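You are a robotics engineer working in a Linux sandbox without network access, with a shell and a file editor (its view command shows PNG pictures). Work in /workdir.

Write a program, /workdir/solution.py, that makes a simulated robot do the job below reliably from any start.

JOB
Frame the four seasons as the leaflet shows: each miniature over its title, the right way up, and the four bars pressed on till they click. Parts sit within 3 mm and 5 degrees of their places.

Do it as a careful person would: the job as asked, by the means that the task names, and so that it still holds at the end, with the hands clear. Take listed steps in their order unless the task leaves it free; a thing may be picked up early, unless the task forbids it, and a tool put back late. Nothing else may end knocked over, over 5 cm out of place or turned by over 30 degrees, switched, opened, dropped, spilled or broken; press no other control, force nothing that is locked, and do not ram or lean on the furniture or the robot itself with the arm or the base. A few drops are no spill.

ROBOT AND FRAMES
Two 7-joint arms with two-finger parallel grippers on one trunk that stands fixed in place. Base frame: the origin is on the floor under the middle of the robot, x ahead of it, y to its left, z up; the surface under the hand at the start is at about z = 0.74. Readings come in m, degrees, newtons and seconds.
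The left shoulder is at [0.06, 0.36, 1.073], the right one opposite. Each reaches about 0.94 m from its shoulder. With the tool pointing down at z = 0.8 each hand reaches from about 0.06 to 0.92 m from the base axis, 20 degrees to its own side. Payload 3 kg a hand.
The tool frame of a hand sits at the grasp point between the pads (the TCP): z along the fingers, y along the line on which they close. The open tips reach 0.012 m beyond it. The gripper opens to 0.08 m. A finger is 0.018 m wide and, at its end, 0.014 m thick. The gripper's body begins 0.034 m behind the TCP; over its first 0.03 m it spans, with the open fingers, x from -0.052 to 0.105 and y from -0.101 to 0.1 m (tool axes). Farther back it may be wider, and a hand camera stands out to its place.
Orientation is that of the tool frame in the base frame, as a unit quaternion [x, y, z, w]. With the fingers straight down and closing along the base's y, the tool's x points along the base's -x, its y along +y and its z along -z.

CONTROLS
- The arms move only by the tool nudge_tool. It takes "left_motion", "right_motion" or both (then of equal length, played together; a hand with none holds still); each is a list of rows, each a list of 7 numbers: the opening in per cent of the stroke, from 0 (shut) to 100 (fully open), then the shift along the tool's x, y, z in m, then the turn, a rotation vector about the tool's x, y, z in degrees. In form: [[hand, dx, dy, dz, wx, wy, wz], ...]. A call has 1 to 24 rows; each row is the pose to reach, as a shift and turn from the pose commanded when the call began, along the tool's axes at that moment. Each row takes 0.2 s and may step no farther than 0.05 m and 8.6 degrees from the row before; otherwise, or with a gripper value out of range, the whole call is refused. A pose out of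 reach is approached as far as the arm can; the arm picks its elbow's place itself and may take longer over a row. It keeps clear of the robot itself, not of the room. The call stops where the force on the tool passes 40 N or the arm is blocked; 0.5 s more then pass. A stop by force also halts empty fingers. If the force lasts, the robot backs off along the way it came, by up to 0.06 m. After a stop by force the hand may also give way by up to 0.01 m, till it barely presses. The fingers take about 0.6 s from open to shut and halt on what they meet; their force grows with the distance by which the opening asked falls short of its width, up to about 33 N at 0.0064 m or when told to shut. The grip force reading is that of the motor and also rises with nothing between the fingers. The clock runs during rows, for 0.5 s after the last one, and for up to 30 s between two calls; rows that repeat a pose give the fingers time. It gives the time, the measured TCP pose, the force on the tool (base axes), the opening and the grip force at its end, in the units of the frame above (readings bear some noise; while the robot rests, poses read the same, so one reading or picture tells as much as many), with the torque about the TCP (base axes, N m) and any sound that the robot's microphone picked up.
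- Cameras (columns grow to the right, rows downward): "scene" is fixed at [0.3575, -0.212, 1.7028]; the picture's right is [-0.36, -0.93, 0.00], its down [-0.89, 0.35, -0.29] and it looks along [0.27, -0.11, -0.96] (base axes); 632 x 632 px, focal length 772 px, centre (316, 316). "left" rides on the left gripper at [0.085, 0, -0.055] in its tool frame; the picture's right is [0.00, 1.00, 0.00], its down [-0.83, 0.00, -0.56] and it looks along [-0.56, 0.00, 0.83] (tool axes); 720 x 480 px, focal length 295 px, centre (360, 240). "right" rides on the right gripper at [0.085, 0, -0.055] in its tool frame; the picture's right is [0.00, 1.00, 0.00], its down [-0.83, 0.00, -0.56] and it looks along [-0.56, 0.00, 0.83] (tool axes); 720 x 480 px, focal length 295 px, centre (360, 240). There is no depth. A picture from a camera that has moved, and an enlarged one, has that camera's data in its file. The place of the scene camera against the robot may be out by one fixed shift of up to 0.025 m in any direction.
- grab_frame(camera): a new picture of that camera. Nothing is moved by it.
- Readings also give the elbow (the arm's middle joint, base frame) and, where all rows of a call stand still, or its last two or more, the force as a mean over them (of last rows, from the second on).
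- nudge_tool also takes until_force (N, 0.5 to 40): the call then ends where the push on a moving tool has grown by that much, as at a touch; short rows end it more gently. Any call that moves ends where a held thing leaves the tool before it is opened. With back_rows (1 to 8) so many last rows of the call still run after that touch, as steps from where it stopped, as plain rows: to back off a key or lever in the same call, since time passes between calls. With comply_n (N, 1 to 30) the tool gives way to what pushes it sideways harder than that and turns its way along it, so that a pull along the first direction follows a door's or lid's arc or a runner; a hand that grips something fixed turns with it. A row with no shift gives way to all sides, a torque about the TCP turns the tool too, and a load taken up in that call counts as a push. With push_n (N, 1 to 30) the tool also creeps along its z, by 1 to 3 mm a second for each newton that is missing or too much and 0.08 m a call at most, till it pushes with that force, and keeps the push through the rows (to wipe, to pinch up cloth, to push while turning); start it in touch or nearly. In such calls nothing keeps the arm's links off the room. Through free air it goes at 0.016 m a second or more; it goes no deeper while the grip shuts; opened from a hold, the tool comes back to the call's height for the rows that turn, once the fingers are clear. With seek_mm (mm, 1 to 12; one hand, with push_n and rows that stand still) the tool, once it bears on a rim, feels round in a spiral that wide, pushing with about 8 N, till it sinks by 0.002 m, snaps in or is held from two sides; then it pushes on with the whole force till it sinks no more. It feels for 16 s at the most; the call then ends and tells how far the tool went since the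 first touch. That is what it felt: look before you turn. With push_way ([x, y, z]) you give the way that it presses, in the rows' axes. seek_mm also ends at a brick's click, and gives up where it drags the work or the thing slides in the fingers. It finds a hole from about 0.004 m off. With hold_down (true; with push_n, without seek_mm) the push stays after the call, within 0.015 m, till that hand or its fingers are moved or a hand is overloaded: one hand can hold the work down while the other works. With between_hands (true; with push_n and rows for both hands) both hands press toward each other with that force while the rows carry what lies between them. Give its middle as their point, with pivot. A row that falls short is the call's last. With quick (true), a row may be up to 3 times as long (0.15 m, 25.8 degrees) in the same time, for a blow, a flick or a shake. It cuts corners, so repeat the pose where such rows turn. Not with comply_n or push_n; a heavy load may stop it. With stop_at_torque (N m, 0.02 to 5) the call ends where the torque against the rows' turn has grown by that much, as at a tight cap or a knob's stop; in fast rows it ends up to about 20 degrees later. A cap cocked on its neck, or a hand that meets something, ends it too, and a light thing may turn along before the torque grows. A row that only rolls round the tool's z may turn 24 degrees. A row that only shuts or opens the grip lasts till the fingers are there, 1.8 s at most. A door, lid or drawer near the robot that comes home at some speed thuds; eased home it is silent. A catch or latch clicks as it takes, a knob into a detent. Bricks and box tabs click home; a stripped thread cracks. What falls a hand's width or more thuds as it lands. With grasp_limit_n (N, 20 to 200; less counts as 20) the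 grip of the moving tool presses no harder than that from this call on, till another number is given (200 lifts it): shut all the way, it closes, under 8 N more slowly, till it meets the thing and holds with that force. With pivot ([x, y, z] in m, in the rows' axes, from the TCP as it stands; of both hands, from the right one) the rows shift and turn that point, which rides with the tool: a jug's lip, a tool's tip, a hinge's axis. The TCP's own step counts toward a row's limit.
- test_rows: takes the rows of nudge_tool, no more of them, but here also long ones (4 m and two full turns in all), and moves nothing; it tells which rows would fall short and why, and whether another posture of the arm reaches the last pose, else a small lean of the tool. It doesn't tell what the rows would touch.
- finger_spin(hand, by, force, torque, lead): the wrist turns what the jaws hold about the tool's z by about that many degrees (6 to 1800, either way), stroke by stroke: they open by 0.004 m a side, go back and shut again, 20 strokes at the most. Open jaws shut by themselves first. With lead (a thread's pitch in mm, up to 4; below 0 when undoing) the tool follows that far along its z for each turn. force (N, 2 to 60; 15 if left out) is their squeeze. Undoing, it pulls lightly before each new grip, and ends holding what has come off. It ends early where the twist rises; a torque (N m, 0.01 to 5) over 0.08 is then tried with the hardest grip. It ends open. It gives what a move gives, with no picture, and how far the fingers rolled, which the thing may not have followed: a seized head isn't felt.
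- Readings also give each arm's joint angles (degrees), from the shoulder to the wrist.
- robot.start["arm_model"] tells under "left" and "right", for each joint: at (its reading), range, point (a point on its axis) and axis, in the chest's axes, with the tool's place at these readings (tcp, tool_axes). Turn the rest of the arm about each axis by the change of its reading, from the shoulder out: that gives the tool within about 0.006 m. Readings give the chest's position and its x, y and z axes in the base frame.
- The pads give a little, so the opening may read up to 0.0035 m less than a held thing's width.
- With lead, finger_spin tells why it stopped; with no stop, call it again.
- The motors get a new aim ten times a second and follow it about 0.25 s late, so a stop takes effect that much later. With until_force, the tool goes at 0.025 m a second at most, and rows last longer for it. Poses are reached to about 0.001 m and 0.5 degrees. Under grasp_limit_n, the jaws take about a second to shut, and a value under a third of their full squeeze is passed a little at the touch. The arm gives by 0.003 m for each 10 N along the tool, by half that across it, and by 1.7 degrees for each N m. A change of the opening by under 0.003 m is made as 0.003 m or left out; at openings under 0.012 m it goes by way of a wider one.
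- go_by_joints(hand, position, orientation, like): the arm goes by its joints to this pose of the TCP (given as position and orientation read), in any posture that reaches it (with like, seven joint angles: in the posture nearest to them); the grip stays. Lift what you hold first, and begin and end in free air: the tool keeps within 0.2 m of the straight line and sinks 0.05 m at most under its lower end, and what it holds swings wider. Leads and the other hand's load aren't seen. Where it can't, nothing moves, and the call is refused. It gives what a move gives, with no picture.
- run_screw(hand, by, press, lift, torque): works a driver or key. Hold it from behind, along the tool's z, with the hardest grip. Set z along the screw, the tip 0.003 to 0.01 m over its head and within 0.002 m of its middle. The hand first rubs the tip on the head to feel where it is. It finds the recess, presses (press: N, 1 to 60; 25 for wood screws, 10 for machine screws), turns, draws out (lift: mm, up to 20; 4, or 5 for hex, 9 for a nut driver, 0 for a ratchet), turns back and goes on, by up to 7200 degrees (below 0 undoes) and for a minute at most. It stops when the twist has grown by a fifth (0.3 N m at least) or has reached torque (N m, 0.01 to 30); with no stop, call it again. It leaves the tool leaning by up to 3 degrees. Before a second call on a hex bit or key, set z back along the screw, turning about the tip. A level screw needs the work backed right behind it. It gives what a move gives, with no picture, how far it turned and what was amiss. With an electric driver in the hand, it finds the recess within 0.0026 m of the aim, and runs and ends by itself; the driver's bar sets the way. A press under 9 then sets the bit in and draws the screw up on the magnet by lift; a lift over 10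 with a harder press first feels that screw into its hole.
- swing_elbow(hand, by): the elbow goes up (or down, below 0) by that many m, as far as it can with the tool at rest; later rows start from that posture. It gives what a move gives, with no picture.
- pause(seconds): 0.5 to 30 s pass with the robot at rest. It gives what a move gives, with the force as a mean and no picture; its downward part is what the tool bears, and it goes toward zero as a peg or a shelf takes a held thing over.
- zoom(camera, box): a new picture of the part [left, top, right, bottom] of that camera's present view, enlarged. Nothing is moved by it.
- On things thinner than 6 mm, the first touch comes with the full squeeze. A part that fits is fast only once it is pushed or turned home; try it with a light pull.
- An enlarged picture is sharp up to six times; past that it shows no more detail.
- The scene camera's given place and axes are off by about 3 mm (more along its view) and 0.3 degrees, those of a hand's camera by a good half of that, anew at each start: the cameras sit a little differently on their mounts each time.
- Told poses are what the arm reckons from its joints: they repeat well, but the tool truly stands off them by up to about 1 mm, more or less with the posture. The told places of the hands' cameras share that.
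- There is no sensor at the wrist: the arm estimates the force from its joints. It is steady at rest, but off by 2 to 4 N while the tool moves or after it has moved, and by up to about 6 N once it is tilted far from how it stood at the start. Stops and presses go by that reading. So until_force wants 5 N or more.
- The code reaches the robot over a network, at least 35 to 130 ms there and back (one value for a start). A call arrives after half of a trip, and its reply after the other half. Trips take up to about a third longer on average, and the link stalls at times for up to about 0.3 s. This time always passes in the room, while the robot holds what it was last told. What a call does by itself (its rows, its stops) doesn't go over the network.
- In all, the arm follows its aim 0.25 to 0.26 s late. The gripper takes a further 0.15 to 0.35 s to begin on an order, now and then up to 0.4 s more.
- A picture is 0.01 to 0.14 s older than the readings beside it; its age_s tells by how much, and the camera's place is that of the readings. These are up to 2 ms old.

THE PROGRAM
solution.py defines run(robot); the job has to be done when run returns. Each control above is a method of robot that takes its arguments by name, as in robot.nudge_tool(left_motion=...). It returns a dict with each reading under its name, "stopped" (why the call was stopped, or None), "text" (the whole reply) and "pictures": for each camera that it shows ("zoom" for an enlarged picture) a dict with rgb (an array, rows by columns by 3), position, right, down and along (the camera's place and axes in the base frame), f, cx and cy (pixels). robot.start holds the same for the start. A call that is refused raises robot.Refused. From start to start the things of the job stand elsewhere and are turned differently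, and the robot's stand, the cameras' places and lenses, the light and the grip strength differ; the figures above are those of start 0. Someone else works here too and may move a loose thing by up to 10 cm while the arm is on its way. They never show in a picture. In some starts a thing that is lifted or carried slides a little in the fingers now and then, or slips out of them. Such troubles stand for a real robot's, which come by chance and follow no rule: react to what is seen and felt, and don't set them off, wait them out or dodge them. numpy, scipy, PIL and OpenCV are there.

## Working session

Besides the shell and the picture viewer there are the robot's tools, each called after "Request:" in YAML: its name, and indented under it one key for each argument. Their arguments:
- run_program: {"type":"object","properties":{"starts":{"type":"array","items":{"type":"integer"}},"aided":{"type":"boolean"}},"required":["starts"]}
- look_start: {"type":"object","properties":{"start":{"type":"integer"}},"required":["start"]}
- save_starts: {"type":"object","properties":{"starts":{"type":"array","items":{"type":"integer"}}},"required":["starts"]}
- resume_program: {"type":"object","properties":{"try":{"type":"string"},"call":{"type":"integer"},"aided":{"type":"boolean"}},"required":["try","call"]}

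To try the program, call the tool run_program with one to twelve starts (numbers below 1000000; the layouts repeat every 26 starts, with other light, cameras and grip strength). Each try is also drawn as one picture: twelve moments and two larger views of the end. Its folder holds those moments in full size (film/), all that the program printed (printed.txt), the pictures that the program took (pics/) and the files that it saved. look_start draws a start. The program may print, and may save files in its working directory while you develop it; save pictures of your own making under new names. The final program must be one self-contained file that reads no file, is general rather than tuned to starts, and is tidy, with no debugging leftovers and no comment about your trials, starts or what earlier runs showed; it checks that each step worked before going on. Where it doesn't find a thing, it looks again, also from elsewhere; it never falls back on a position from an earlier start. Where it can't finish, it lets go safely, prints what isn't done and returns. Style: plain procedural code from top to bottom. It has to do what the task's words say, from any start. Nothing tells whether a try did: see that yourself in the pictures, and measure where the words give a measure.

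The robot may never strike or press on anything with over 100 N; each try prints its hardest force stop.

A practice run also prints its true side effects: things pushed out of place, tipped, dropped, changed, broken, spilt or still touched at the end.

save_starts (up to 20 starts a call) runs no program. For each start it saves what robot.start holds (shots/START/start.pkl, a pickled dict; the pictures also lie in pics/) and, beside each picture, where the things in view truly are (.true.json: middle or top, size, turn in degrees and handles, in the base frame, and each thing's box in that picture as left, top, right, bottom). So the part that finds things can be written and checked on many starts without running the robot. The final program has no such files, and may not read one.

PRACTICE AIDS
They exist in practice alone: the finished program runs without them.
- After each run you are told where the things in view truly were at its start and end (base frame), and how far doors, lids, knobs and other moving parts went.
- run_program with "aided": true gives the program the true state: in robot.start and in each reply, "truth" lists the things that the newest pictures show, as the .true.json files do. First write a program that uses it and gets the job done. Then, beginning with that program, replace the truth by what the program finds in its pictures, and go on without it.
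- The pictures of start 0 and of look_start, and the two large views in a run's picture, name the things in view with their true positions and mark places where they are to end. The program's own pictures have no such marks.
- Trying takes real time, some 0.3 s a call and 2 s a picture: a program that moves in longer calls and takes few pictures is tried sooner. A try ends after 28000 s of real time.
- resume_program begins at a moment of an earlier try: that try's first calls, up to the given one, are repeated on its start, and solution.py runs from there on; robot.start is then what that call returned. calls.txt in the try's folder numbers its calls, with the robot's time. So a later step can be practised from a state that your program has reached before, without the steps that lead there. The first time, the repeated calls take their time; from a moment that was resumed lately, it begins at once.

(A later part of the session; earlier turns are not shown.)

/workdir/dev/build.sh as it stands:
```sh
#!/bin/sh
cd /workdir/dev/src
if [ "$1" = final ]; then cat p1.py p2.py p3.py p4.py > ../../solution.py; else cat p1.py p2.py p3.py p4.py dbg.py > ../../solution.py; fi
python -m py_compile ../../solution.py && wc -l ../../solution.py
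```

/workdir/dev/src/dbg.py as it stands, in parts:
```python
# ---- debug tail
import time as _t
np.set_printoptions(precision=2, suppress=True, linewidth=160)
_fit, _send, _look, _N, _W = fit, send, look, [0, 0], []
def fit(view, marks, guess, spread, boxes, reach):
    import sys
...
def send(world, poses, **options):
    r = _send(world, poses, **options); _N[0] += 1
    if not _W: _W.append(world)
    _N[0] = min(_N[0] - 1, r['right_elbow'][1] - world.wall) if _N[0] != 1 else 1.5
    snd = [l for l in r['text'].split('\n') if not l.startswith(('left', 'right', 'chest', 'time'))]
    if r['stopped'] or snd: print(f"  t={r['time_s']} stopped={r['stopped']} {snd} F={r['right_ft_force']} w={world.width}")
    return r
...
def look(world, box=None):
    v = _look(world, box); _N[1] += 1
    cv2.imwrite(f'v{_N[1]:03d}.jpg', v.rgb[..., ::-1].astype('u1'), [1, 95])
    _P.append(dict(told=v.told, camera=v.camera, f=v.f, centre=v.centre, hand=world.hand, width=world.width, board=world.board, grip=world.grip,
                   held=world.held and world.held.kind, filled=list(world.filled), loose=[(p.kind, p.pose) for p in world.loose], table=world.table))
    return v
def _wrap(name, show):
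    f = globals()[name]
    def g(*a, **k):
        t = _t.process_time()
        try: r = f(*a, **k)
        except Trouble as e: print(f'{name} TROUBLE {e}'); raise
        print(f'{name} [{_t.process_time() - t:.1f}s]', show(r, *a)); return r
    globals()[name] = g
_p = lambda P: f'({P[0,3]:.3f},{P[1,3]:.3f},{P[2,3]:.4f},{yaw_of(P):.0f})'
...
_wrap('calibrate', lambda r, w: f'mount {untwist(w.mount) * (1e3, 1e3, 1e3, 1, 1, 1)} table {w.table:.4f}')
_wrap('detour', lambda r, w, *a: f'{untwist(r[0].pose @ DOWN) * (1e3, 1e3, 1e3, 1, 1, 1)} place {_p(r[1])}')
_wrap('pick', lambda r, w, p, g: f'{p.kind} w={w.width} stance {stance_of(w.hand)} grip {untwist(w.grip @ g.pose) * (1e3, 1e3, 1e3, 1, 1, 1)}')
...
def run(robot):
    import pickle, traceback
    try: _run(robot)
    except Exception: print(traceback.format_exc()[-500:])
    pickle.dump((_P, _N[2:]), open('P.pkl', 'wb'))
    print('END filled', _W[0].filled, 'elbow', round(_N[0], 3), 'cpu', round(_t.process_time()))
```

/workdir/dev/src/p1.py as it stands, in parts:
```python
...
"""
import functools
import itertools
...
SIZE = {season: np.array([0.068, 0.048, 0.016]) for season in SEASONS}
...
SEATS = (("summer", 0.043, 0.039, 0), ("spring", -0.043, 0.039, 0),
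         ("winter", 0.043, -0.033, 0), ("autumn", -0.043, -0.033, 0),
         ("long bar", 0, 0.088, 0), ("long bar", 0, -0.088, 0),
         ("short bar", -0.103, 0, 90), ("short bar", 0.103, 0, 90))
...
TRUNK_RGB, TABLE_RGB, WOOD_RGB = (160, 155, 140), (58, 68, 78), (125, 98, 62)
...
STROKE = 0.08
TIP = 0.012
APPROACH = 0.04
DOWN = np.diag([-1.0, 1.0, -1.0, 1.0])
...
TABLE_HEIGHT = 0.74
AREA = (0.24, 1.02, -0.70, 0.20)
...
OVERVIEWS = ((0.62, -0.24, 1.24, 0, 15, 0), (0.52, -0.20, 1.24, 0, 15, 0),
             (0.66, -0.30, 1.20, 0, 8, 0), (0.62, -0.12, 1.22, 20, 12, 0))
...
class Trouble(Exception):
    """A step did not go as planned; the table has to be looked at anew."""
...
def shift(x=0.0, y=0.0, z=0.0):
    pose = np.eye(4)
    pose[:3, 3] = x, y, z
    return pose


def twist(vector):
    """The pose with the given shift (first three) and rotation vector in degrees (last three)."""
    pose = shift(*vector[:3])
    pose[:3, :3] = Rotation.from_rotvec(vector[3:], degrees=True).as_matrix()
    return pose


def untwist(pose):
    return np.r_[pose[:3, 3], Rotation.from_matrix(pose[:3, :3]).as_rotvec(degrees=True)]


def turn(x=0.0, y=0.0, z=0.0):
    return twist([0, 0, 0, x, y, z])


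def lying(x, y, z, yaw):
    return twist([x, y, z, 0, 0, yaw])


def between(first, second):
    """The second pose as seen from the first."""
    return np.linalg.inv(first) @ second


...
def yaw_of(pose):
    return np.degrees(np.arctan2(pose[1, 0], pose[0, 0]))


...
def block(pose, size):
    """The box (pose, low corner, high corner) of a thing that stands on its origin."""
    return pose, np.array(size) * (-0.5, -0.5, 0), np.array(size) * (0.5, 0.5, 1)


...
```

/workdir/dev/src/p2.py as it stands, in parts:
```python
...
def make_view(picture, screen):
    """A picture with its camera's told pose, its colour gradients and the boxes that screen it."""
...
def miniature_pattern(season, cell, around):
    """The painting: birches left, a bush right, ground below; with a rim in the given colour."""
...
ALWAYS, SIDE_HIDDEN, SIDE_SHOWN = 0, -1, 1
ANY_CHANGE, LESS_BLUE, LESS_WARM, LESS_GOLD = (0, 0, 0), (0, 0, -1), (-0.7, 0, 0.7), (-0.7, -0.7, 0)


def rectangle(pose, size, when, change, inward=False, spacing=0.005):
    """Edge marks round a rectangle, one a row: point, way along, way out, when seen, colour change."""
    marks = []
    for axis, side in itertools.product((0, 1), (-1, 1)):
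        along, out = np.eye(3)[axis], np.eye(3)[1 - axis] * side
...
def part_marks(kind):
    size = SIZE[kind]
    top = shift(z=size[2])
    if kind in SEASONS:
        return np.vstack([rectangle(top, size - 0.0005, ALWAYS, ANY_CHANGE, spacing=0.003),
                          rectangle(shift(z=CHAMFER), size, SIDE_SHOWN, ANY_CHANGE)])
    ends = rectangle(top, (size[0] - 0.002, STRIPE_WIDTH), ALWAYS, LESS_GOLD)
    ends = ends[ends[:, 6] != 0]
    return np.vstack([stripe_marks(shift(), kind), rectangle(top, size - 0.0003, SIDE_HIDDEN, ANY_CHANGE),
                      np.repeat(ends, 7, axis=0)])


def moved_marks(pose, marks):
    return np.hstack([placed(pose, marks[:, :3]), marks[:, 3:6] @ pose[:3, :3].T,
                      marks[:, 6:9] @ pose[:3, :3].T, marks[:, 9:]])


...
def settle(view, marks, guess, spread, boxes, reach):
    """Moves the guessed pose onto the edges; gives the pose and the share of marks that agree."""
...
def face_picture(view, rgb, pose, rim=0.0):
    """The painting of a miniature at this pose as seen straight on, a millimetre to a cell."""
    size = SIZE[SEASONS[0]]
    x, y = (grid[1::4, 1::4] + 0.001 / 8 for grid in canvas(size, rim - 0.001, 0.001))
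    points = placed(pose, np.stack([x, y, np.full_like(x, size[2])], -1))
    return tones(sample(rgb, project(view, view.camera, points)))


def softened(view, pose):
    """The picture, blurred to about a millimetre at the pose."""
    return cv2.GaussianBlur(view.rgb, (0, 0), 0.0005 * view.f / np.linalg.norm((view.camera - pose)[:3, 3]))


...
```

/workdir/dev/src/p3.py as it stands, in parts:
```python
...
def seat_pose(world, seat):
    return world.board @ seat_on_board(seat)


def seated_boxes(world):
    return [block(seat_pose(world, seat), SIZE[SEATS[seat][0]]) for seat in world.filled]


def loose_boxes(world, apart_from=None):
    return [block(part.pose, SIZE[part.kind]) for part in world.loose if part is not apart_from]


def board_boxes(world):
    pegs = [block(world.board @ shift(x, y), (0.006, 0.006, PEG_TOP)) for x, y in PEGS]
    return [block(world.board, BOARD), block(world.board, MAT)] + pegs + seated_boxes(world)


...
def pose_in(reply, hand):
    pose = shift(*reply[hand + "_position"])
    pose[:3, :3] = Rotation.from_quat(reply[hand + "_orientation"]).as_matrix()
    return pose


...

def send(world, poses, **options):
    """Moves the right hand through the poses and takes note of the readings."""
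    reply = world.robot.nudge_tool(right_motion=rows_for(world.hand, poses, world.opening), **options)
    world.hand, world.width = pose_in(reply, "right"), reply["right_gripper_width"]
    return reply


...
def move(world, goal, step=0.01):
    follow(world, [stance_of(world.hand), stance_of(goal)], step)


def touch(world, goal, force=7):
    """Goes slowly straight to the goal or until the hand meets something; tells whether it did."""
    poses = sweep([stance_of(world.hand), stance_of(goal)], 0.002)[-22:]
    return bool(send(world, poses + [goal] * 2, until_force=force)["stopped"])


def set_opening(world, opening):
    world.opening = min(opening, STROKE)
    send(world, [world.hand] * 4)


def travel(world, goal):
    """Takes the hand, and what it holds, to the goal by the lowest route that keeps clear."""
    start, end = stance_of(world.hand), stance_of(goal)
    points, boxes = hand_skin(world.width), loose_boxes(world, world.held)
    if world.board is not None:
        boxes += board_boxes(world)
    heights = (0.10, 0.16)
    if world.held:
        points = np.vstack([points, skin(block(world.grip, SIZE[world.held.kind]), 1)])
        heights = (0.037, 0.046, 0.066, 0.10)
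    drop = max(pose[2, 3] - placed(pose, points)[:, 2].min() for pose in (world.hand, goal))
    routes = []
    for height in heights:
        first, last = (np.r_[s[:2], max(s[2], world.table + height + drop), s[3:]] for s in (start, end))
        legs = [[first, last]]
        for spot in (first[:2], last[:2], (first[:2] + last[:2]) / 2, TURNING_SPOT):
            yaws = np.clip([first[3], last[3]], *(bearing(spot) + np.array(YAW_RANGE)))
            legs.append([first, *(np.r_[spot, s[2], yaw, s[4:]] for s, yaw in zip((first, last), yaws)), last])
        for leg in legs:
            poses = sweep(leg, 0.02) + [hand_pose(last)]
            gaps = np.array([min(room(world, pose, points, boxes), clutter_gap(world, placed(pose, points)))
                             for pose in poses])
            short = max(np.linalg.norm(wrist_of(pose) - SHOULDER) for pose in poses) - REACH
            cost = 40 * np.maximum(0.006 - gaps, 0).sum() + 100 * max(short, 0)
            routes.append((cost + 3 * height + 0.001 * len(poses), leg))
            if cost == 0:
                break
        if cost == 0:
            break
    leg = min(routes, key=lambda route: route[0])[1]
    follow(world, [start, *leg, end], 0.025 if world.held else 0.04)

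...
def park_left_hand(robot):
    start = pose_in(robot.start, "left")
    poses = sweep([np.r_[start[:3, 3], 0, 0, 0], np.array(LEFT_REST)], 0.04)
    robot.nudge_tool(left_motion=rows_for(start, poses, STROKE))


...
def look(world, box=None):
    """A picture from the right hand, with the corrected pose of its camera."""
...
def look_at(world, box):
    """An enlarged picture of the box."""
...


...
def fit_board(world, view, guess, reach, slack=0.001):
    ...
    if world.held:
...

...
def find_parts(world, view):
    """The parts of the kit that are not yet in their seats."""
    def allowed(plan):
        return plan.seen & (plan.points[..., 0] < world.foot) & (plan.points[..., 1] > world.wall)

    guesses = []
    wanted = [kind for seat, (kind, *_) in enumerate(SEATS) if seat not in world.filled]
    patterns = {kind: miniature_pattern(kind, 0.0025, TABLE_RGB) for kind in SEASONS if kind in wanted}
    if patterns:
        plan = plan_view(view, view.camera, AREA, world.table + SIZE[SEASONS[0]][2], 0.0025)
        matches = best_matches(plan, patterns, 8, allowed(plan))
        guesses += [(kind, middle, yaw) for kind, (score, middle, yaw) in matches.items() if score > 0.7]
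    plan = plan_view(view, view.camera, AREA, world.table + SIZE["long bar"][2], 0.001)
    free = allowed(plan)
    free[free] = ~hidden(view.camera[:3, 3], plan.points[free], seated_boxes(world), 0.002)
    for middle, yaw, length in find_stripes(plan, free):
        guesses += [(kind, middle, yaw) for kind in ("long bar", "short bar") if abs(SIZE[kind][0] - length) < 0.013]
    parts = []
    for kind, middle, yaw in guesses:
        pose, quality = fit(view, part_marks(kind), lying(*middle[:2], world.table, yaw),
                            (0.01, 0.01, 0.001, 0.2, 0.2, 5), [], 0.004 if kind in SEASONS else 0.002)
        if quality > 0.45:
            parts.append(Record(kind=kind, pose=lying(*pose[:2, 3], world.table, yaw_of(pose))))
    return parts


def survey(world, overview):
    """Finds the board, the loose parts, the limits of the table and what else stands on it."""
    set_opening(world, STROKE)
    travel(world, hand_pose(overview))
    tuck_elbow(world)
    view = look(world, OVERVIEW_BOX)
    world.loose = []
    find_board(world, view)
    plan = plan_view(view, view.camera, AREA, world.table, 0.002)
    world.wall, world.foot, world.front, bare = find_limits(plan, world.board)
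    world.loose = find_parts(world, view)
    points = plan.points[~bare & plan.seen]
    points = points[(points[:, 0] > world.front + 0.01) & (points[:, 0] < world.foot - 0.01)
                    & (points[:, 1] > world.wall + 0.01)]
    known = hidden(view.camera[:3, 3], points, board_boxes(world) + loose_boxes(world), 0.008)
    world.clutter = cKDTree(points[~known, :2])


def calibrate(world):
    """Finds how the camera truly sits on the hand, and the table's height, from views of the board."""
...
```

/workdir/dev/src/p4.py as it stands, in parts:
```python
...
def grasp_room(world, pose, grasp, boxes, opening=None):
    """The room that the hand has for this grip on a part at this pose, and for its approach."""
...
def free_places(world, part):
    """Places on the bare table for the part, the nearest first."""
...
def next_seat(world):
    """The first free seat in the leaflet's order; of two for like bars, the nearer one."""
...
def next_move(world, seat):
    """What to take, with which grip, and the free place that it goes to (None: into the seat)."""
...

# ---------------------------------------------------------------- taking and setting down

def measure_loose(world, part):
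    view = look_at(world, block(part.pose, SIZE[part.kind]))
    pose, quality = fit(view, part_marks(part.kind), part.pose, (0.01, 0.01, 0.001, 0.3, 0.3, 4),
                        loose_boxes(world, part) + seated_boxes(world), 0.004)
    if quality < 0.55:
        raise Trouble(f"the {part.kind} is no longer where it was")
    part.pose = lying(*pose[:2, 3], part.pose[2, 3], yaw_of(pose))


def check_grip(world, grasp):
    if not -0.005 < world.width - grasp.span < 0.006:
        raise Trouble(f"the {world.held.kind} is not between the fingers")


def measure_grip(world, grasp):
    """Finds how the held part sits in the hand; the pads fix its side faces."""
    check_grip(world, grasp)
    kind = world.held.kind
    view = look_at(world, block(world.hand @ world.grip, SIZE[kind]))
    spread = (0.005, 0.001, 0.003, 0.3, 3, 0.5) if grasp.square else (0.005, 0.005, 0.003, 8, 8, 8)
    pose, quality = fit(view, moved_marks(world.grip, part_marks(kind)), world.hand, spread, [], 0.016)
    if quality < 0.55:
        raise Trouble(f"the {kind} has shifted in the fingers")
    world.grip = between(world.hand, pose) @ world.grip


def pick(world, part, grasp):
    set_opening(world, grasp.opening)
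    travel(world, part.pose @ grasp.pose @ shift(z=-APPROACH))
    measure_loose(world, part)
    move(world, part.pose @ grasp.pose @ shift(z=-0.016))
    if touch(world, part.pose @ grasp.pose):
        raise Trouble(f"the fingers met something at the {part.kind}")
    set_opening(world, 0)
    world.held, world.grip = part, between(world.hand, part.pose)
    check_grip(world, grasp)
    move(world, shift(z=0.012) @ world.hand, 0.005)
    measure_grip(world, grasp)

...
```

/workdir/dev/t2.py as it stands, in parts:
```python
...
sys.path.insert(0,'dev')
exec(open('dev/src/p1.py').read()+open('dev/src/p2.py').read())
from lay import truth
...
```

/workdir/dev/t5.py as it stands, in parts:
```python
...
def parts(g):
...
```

```bash
cd /workdir && python - <<'E'
s=open('dev/src/p2.py').read()
s=s.replace("rectangle(top, size - 0.0005, ALWAYS","rectangle(top, size - 0.0002, ALWAYS")
open('dev/src/p2.py','w').write(s)

s=open('dev/src/p3.py').read()
s=s.replace("heights = (0.037, 0.046, 0.066, 0.10)","heights = (0.042, 0.052, 0.07, 0.10)").replace("np.maximum(0.006 - gaps, 0)","np.maximum(0.011 - gaps, 0)")
s=s.replace("""    patterns = {kind: miniature_pattern(kind, 0.0025, TABLE_RGB) for kind in SEASONS if kind in wanted}
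""","""    patterns = {kind: cv2.resize(world.faces[kind], None, fx=0.4, fy=0.4, interpolation=cv2.INTER_AREA)
                if kind in world.faces else miniature_pattern(kind, 0.0025, TABLE_RGB)
                for kind in SEASONS if kind in wanted}
""")
a=s.index("    parts = []\n    for kind, middle, yaw in guesses"); b=s.index("def survey")
s=s[:a]+'''    parts = []
    for kind, middle, yaw in guesses:
        pose = lying(*middle[:2], world.table, yaw)
        if kind in world.faces:
            pose, quality = fit_face(view, world.faces[kind], pose, np.eye(4), LYING_FLAT, [np.zeros(6)])
        else:
            pose, quality = fit(view, part_marks(kind), pose, LYING_FLAT, [], 0.004 if kind in SEASONS else 0.002)
        if quality > (0.3 if kind in SEASONS else 0.6):
            pose = lying(*pose[:2, 3], world.table, yaw_of(pose))
            parts.append(Record(kind=kind, pose=pose, eye=view.camera[:3, 3],
                                face=face_picture(view, view.rgb, pose) if kind in SEASONS else None))
    return parts


'''+s[b:]
open('dev/src/p3.py','w').write(s)

s=open('dev/src/p2.py').read()
s=s.replace("ANY_CHANGE, LESS_BLUE, LESS_WARM, LESS_GOLD = (0, 0, 0), (0, 0, -1), (-0.7, 0, 0.7), (-0.7, -0.7, 0)\n","""ANY_CHANGE, LESS_BLUE, LESS_WARM, LESS_GOLD = (0, 0, 0), (0, 0, -1), (-0.7, 0, 0.7), (-0.7, -0.7, 0)

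# How far a pose may be off its guess: shifts, then turns.
LYING_FLAT = (0.01, 0.01, 0.0005, 0.2, 0.2, 5)
LYING_ANYHOW = (0.01, 0.01, 0.005, 5, 5, 5)
HELD_SQUARE = (0.005, 0.001, 0.004, 0.5, 4, 0.5)
""")
open('dev/src/p2.py','w').write(s)

s=open('dev/src/p4.py').read()
a=s.index("# ---------------------------------------------------------------- taking")
s=s[:a]+'''# ---------------------------------------------------------------- taking and setting down

def measure_loose(world, part):
    """Measures the part close up; the first close look at a miniature also learns its painting."""
    view = look_at(world, block(part.pose, SIZE[part.kind]))
    marks, boxes = part_marks(part.kind), loose_boxes(world, part) + seated_boxes(world)
    if part.kind in SEASONS:
        pose, quality = fit_face(view, world.faces.get(part.kind, part.face), part.pose, np.eye(4), LYING_FLAT,
                                 [np.zeros(6)])
        if quality > 0.55 and part.kind not in world.faces:
            pose, quality = fit(view, marks, pose, np.maximum(LYING_FLAT, 0.002), boxes, 0.002)
            if quality > 0.55:
                world.faces[part.kind] = face_picture(view, softened(view, pose), pose)
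    else:
        pose, quality = fit(view, marks, part.pose, LYING_FLAT, boxes, 0.004)
    if quality < 0.55 or np.linalg.norm((pose - part.pose)[:3, 3]) > 0.006:
        raise Trouble(f"the {part.kind} is no longer where it was")
    part.pose = pose


def check_width(world, kind, grasp):
    if not -0.005 < world.width - grasp.span < (0.003 if grasp.square else 0.012):
        raise Trouble(f"the {kind} is not between the fingers")


def measure_grip(world):
    """Finds how the held part sits in the hand by now."""
    kind = world.held.kind
    check_width(world, kind, world.grasp)
    view = look_at(world, block(world.hand @ world.grip, SIZE[kind]))
    spread = HELD_SQUARE if world.grasp.square else LYING_ANYHOW
    skews = (0,) if world.grasp.square else (0, -10, 10, -20, 20)
    if kind in SEASONS:
        starts = [(0, 0, z, 0, pitch, skew) for z in (0, 0.005) for pitch in (0, -10, 10) for skew in skews]
        frame, quality = fit_face(view, world.faces[kind], world.hand, world.grip, spread, starts)
    else:
        marks, (frame, quality) = moved_marks(world.grip, part_marks(kind)), (None, 0)
        for x, z, pitch, skew in itertools.product((0, -0.004, 0.004), (0, 0.004), (0, -3, 3, -6, 6), skews):
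            if quality < 0.93:
                start = twist((x, 0, z, skew, pitch, 0))
                pose, rating = settle(view, moved_marks(start, marks), world.hand, spread, [], 0.002)
                if rating > quality:
                    frame, quality = pose @ start, rating
    if quality < 0.7:
        raise Trouble(f"the {kind} has shifted in the fingers")
    world.grip = between(world.hand, frame) @ world.grip


def hand_for(world, pose):
    """The hand's pose that brings the held part to this pose."""
    return pose @ np.linalg.inv(world.grip)


def pick(world, part, grasp):
    set_opening(world, grasp.opening)
    travel(world, part.pose @ grasp.pose @ shift(z=-APPROACH))
    measure_loose(world, part)
    move(world, part.pose @ grasp.pose @ shift(z=-0.016))
    if touch(world, part.pose @ grasp.pose):
        raise Trouble(f"the fingers met something at the {part.kind}")
    set_opening(world, 0)
    check_width(world, part.kind, grasp)
    world.held, world.grasp, world.grip = part, grasp, between(world.hand, part.pose)
    move(world, shift(z=0.012) @ world.hand, 0.005)
    measure_grip(world)


def let_go(world, play):
    """Opens the fingers a little and draws the hand back along them."""
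    set_opening(world, world.width + play)
    world.held = None
    move(world, world.hand @ shift(z=-APPROACH))


def set_aside(world, place):
    travel(world, hand_for(world, place @ shift(z=0.02)))
    with contextlib.suppress(Trouble):
        measure_grip(world)
    move(world, hand_for(world, place @ shift(z=0.01)))
    touch(world, hand_for(world, place @ shift(z=-0.002)), 5)
    world.held.pose = place
    let_go(world, 0.012)


def recover(world):
    """After a trouble: sets down what the hand still holds and draws the hand back."""
    with contextlib.suppress(Trouble):
        set_opening(world, world.opening)
        if world.held and world.width > 0.01:
            world.held.pose = world.hand @ world.grip
            move(world, shift(z=0.012) @ world.hand, 0.005)
            grasp = Record(pose=np.linalg.inv(world.grip), opening=world.grasp.opening)
            boxes = loose_boxes(world, world.held) + board_boxes(world)
            for place in free_places(world, world.held):
                if grasp_room(world, place, grasp, boxes) > 0.001:
                    return set_aside(world, place)
    with contextlib.suppress(Trouble):
        set_opening(world, world.opening)
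        if world.held and world.width > 0.01:
            touch(world, shift(z=world.table + TIP - world.hand[2, 3]) @ world.hand, 5)
        let_go(world, 0.01)


# ---------------------------------------------------------------- seating

def seat_error(world, seat, pose):
    """The part's pose as seen from its seat; a bar may lie either way round."""
    error = between(seat_pose(world, seat), pose)
    if SEATS[seat][0] not in SEASONS and error[0, 0] < 0:
        error = error @ turn(z=180)
    return untwist(error)


def measure_board(world):
    view = look(world)
    pose, quality = fit_board(world, view, world.board, 0.004)
    if quality < 0.7:
        raise Trouble("the backboard is no longer where it was")
    world.board = pose
    return view


def line_up(world, seat, height):
    """Hovers the held part over its seat until a fresh look shows it in line."""
    for _ in range(6):
        measure_board(world)
        measure_grip(world)
        error = seat_error(world, seat, world.hand @ world.grip) - (0, 0, height, 0, 0, 0)
        print('  ERR', error * (1e3, 1e3, 1e3, 1, 1, 1))
        if (abs(error) < (0.0012, 0.0012, 0.002, 1.5, 1, 0.8)).all():
            return
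        move(world, hand_for(world, seat_pose(world, seat) @ shift(z=height)), 0.002)
    raise Trouble(f"the {world.held.kind} would not line up with its seat")


def lower(world, seat, height):
    """Brings the lined-up part down till it meets something; gives its height over the seat."""
    def over(gap):
        return hand_for(world, seat_pose(world, seat) @ shift(z=gap))

    move(world, over(height - 0.002), 0.001)
    print('  ERR', seat_error(world, seat, world.hand @ world.grip) * (1e3, 1e3, 1e3, 1, 1, 1))
    touch(world, over(-0.003))
    print('  ERR', seat_error(world, seat, world.hand @ world.grip) * (1e3, 1e3, 1e3, 1, 1, 1))
    return seat_error(world, seat, world.hand @ world.grip)[2]


def measure_seated(world, view, seat):
    """How far the part is off its seat; None if it is not there at all."""
    kind, pose = SEATS[seat][0], seat_pose(world, seat)
    if kind in SEASONS:
        pose, quality = fit_face(view, world.faces[kind], pose, np.eye(4), LYING_ANYHOW, [np.zeros(6)])
    else:
        pose, quality = fit(view, part_marks(kind), pose, (0.002, 0.002, 0.003, 0.5, 1, 1), [], 0.004)
    return seat_error(world, seat, pose) if quality > 0.6 else None


def insert(world, seat):
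    part = world.held
    height = {"long bar": 0.015, "short bar": 0.029}.get(part.kind, 0.010)
    travel(world, hand_for(world, seat_pose(world, seat) @ shift(z=0.032)))
    for _ in range(3):
        line_up(world, seat, height)
        if lower(world, seat, height) < (0.0025 if part.kind in SEASONS else 0.012):
            break
        move(world, shift(z=0.005) @ world.hand, 0.002)
    else:
        raise Trouble(f"the {part.kind} would not go into its seat")
    if part.kind not in SEASONS:
        r = send(world, [world.hand] * 10, push_n=26)
        print('  PRESS', r['right_ft_force'], seat_error(world, seat, world.hand @ world.grip) * (1e3, 1e3, 1e3, 1, 1, 1))
    part.pose = seat_pose(world, seat)
    let_go(world, 0.005)
    error = measure_seated(world, measure_board(world), seat)
    print('SEATED', None if error is None else error * (1e3, 1e3, 1e3, 1, 1, 1))
    if error is None or (abs(error) > (0.003, 0.003, 0.003, 3, 3, 3)).any():
        raise Trouble(f"the {part.kind} does not lie right in its seat")
    world.loose = [other for other in world.loose if other is not part]
    world.filled.append(seat)


# ---------------------------------------------------------------- the job

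def advance(world):
    """Seats the next part, or moves one part to where it is easier to take."""
    seat = next_seat(world)
    part, grasp, place = next_move(world, seat)
    pick(world, part, grasp)
    if place is None:
        insert(world, seat)
    else:
        set_aside(world, place)


def run(robot):
    hand, frame = pose_in(robot.start, "right"), make_view(robot.start["pictures"]["right"], [])
    world = Record(robot=robot, hand=hand, width=STROKE, opening=STROKE, held=None, grasp=None, grip=None,
                   frame=frame, lens=between(hand, frame.told), mount=np.eye(4), calibrated=False,
                   table=TABLE_HEIGHT, wall=AREA[2], foot=AREA[1], front=AREA[0], clutter=cKDTree(np.zeros((0, 2))),
                   board=None, filled=[], loose=[], faces={})
    park_left_hand(robot)
    setbacks = 0
    for _ in range(40):
        try:
            survey(world, OVERVIEWS[setbacks // 2 % len(OVERVIEWS)])
            if len(world.filled) == len(SEATS) or setbacks > 3:
                break
            if world.calibrated:
                advance(world)
            else:
                calibrate(world)
            setbacks = 0
        except Trouble as trouble:
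            print(f"Looking again: {trouble}.")
            setbacks += 1
            recover(world)
'''
open('dev/src/p4.py','w').write(s)
s=open('dev/src/p1.py').read()
s=s.replace("import functools","import contextlib\nimport functools")
open('dev/src/p1.py','w').write(s)
s=open('dev/src/dbg.py').read()
a=s.index("_fit, _send"); b=s.index("def send(")
s=s[:a]+'''_fit, _send, _look, _N, _W, _ff, _mg = fit, send, look, [0, 0], [], fit_face, measure_grip
_K = (1e3, 1e3, 1e3, 1, 1, 1)
def fit(view, marks, guess, spread, boxes, reach):
    import sys
    pose, q = _fit(view, marks, guess, spread, boxes, reach)
    who = sys._getframe(1).f_code.co_name
    d = untwist(between(guess, pose)) * _K
    if who not in ('find_parts', 'calibrate', 'fit_board') or q < 0.85: print(f'  fit {who} pic{_N[1]} q={q:.2f} d={d}')
    _N.append((_N[1], who, view.camera, pose, guess, marks.astype("f4"), boxes))
    return pose, q
def fit_face(view, face, frame, offset, spread, starts):
    import sys
    pose, q = _ff(view, face, frame, offset, spread, starts)
    who = sys._getframe(1).f_code.co_name
    if who != 'measure_grip' or q < .85: print(f'  face {who} pic{_N[1]} q={q:.2f} d={untwist(between(frame, pose)) * _K}')
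    if who != 'measure_grip': _N.append((_N[1], who, view.camera, pose @ offset, frame @ offset, part_marks('summer').astype("f4"), []))
    return pose, q
def measure_grip(world):
    g = world.grip
    try: _mg(world)
    finally:
        k = world.held.kind; v = _V[0]
        q = settle(v, part_marks(k), world.hand @ world.grip, np.full(6, 1e-6), [], .0007)[1]
        print(f'  grip {k} pic{_N[1]} edge q={q:.2f} w={world.width} d={untwist(world.grip @ np.linalg.inv(g)) * _K}')
        _N.append((_N[1], 'grip', v.camera, world.hand @ world.grip, world.hand @ g, part_marks(k).astype("f4"), []))
_V = [None]
'''+s[b:]
s=s.replace("v = _look(world, box); _N[1] += 1","v = _V[0] = _look(world, box); _N[1] += 1")
s=s.replace("""    if r['stopped'] or snd: print(f"  t={r['time_s']} stopped={r['stopped']} {snd} F""","""    snd = [l for l in snd if not l.startswith('stopped')]
    if r['stopped'] or snd: print(f"  t={r['time_s']} {str(r['stopped'])[11:75]} {snd} F""")
s=s.replace("_wrap('detour', lambda r, w, *a: f'{untwist(r[0].pose @ DOWN) * (1e3, 1e3, 1e3, 1, 1, 1)} place {_p(r[1])}')","""_wrap('next_move', lambda r, w, *a: f'seat {a[0]} {r[0].kind} {Rotation.from_matrix((r[1].pose @ DOWN)[:3, :3]).as_euler("ZYX", degrees=True)} place {None if r[2] is None else _p(r[2])}')""")
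s=s.replace("pickle.dump((_P, _N[2:]), open('P.pkl', 'wb'))","pickle.dump((_P, _N[2:]), open('P.pkl', 'wb')); pickle.dump(_W[0].faces, open('faces.pkl', 'wb'))\n    open('log.txt', 'w').write('\\n'.join(_L)); _print(*[l for l in _L if l.startswith(('Look', 'Trace', 'Not', 'The'))][-6:], sep='\\n')")
s=s.replace("    print('END filled'","    _print('END filled'").replace("import time as _t\n","import time as _t\n_print, _L = print, []\ndef print(*a): _L.append(' '.join(str(x) for x in a))\n")
open('dev/src/dbg.py','w').write(s)
E
dev/build.sh
```

```text
1242 ../../solution.py
```

Request:
run_program:
  starts: [10,12]

```text
start 10: the program ran to its end; ended at 439 s after 223 calls; force stops 0; side effects: none; picture: runs/012_start10/film.png
truly, at the start (base frame, m): frame backboard middle [0.665, -0.2, 0.752], turned -90.0 degrees; autumn miniature middle [0.451, -0.276, 0.748], turned -178.0 degrees; winter miniature middle [0.65, -0.384, 0.748], turned -157.0 degrees; spring miniature middle [0.756, -0.413, 0.748], turned -110.0 degrees; summer miniature middle [0.836, -0.372, 0.748], turned 94.0 degrees; long frame bar middle [0.794, -0.202, 0.752], turned -92.0 degrees; short frame bar middle [0.679, -0.038, 0.752], turned -87.0 degrees; long frame bar middle [0.836, -0.137, 0.752], turned -90.0 degrees; short frame bar middle [0.536, 0.051, 0.752], turned 88.0 degrees; rinsing grid middle [0.615, 0.112, 0.767], turned 90.0 degrees; yellow rinsing cup middle [0.615, 0.195, 0.762], turned 90.0 degrees; rinsing grid middle [0.703, 0.112, 0.767], turned 90.0 degrees; blue rinsing cup middle [0.703, 0.195, 0.762], turned 90.0 degrees; rinsing grid middle [0.791, 0.112, 0.767], turned 90.0 degrees; red rinsing cup middle [0.791, 0.195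, 0.762], turned 90.0 degrees; brush washer base middle [0.675, 0.35, 0.758], turned -90.0 degrees
truly, at the end (base frame, m): frame backboard middle [0.665, -0.2, 0.752], turned -90.0 degrees; autumn miniature middle [0.633, -0.157, 0.762], turned -90.0 degrees; winter miniature middle [0.633, -0.243, 0.762], turned -90.0 degrees; spring miniature middle [0.705, -0.157, 0.762], turned -90.0 degrees; summer miniature middle [0.705, -0.243, 0.762], turned -89.0 degrees; long frame bar middle [0.577, -0.2, 0.766], turned -90.0 degrees; short frame bar middle [0.679, -0.038, 0.752], turned -87.0 degrees; long frame bar middle [0.578, -0.199, 0.79], turned -90.0 degrees; short frame bar middle [0.536, 0.051, 0.752], turned 88.0 degrees; yellow rinsing cup middle [0.615, 0.195, 0.762], turned 90.0 degrees; brush washer base middle [0.675, 0.35, 0.758], turned -90.0 degrees; red ringed brush middle [0.67, 0.483, 0.761], turned -90.0 degrees; yellow ringed brush middle [0.67, 0.514, 0.761], turned -90.0 degrees
Looking again: the hand fell short of its place.
Looking again: the hand fell short of its place.
Looking again: no long bar is in sight.
Looking again: no long bar is in sight.
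Looking again: no long bar is in sight.
END filled [0, 1, 2, 3] elbow 0.117 cpu 52

start 12: the program ran to its end; ended at 401 s after 215 calls; force stops 0; side effects: none; picture: runs/012_start12/film.png
truly, at the start (base frame, m): frame backboard middle [0.59, -0.176, 0.752], turned -5.0 degrees; autumn miniature middle [0.464, -0.393, 0.748], turned 149.0 degrees; winter miniature middle [0.583, -0.377, 0.748], turned -64.0 degrees; spring miniature middle [0.681, -0.382, 0.748], turned -65.0 degrees; summer miniature middle [0.771, -0.388, 0.748], turned 82.0 degrees; long frame bar middle [0.763, -0.164, 0.752], turned -89.0 degrees; short frame bar middle [0.562, -0.019, 0.752], turned -77.0 degrees; long frame bar middle [0.803, -0.21, 0.752], turned -90.0 degrees; short frame bar middle [0.65, 0.048, 0.752], turned 81.0 degrees; rinsing grid middle [0.565, 0.112, 0.767], turned 90.0 degrees; yellow rinsing cup middle [0.565, 0.195, 0.762], turned 90.0 degrees; rinsing grid middle [0.653, 0.112, 0.767], turned 90.0 degrees; blue rinsing cup middle [0.653, 0.195, 0.762], turned 90.0 degrees; rinsing grid middle [0.741, 0.112, 0.767], turned 90.0 degrees; red rinsing cup middle [0.741, 0.195, 0.762], turned 90.0 degrees; brush washer base middle [0.625, 0.35, 0.758], turned -90.0 degrees
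truly, at the end (base frame, m): frame backboard middle [0.59, -0.177, 0.752], turned -5.0 degrees; autumn miniature middle [0.544, -0.205, 0.762], turned -5.0 degrees; winter miniature middle [0.63, -0.213, 0.762], turned -5.0 degrees; spring miniature middle [0.551, -0.134, 0.762], turned -5.0 degrees; summer miniature middle [0.636, -0.142, 0.762], turned -5.0 degrees; long frame bar middle [0.582, -0.264, 0.766], turned 175.0 degrees; short frame bar middle [0.562, -0.019, 0.752], turned -77.0 degrees; long frame bar middle [0.803, -0.21, 0.752], turned -90.0 degrees; short frame bar middle [0.65, 0.048, 0.752], turned 81.0 degrees; yellow rinsing cup middle [0.565, 0.195, 0.762], turned 90.0 degrees; brush washer base middle [0.625, 0.35, 0.758], turned -90.0 degrees; red ringed brush middle [0.62, 0.483, 0.761], turned -90.0 degrees; yellow ringed brush middle [0.62, 0.514, 0.761], turned -90.0 degrees; blue rinsing cup middle [0.653, 0.195, 0.762], turned 90.0 degrees; rinsing grid middle [0.565, 0.112, 0.767], turned 90.0 degrees
Looking again: the long bar would not line up with its seat.
Looking again: the hand fell short of its place.
Looking again: the long bar is no longer where it was.
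Looking again: the long bar is no longer where it was.
END filled [0, 1, 2, 3] elbow 0.171 cpu 50
```

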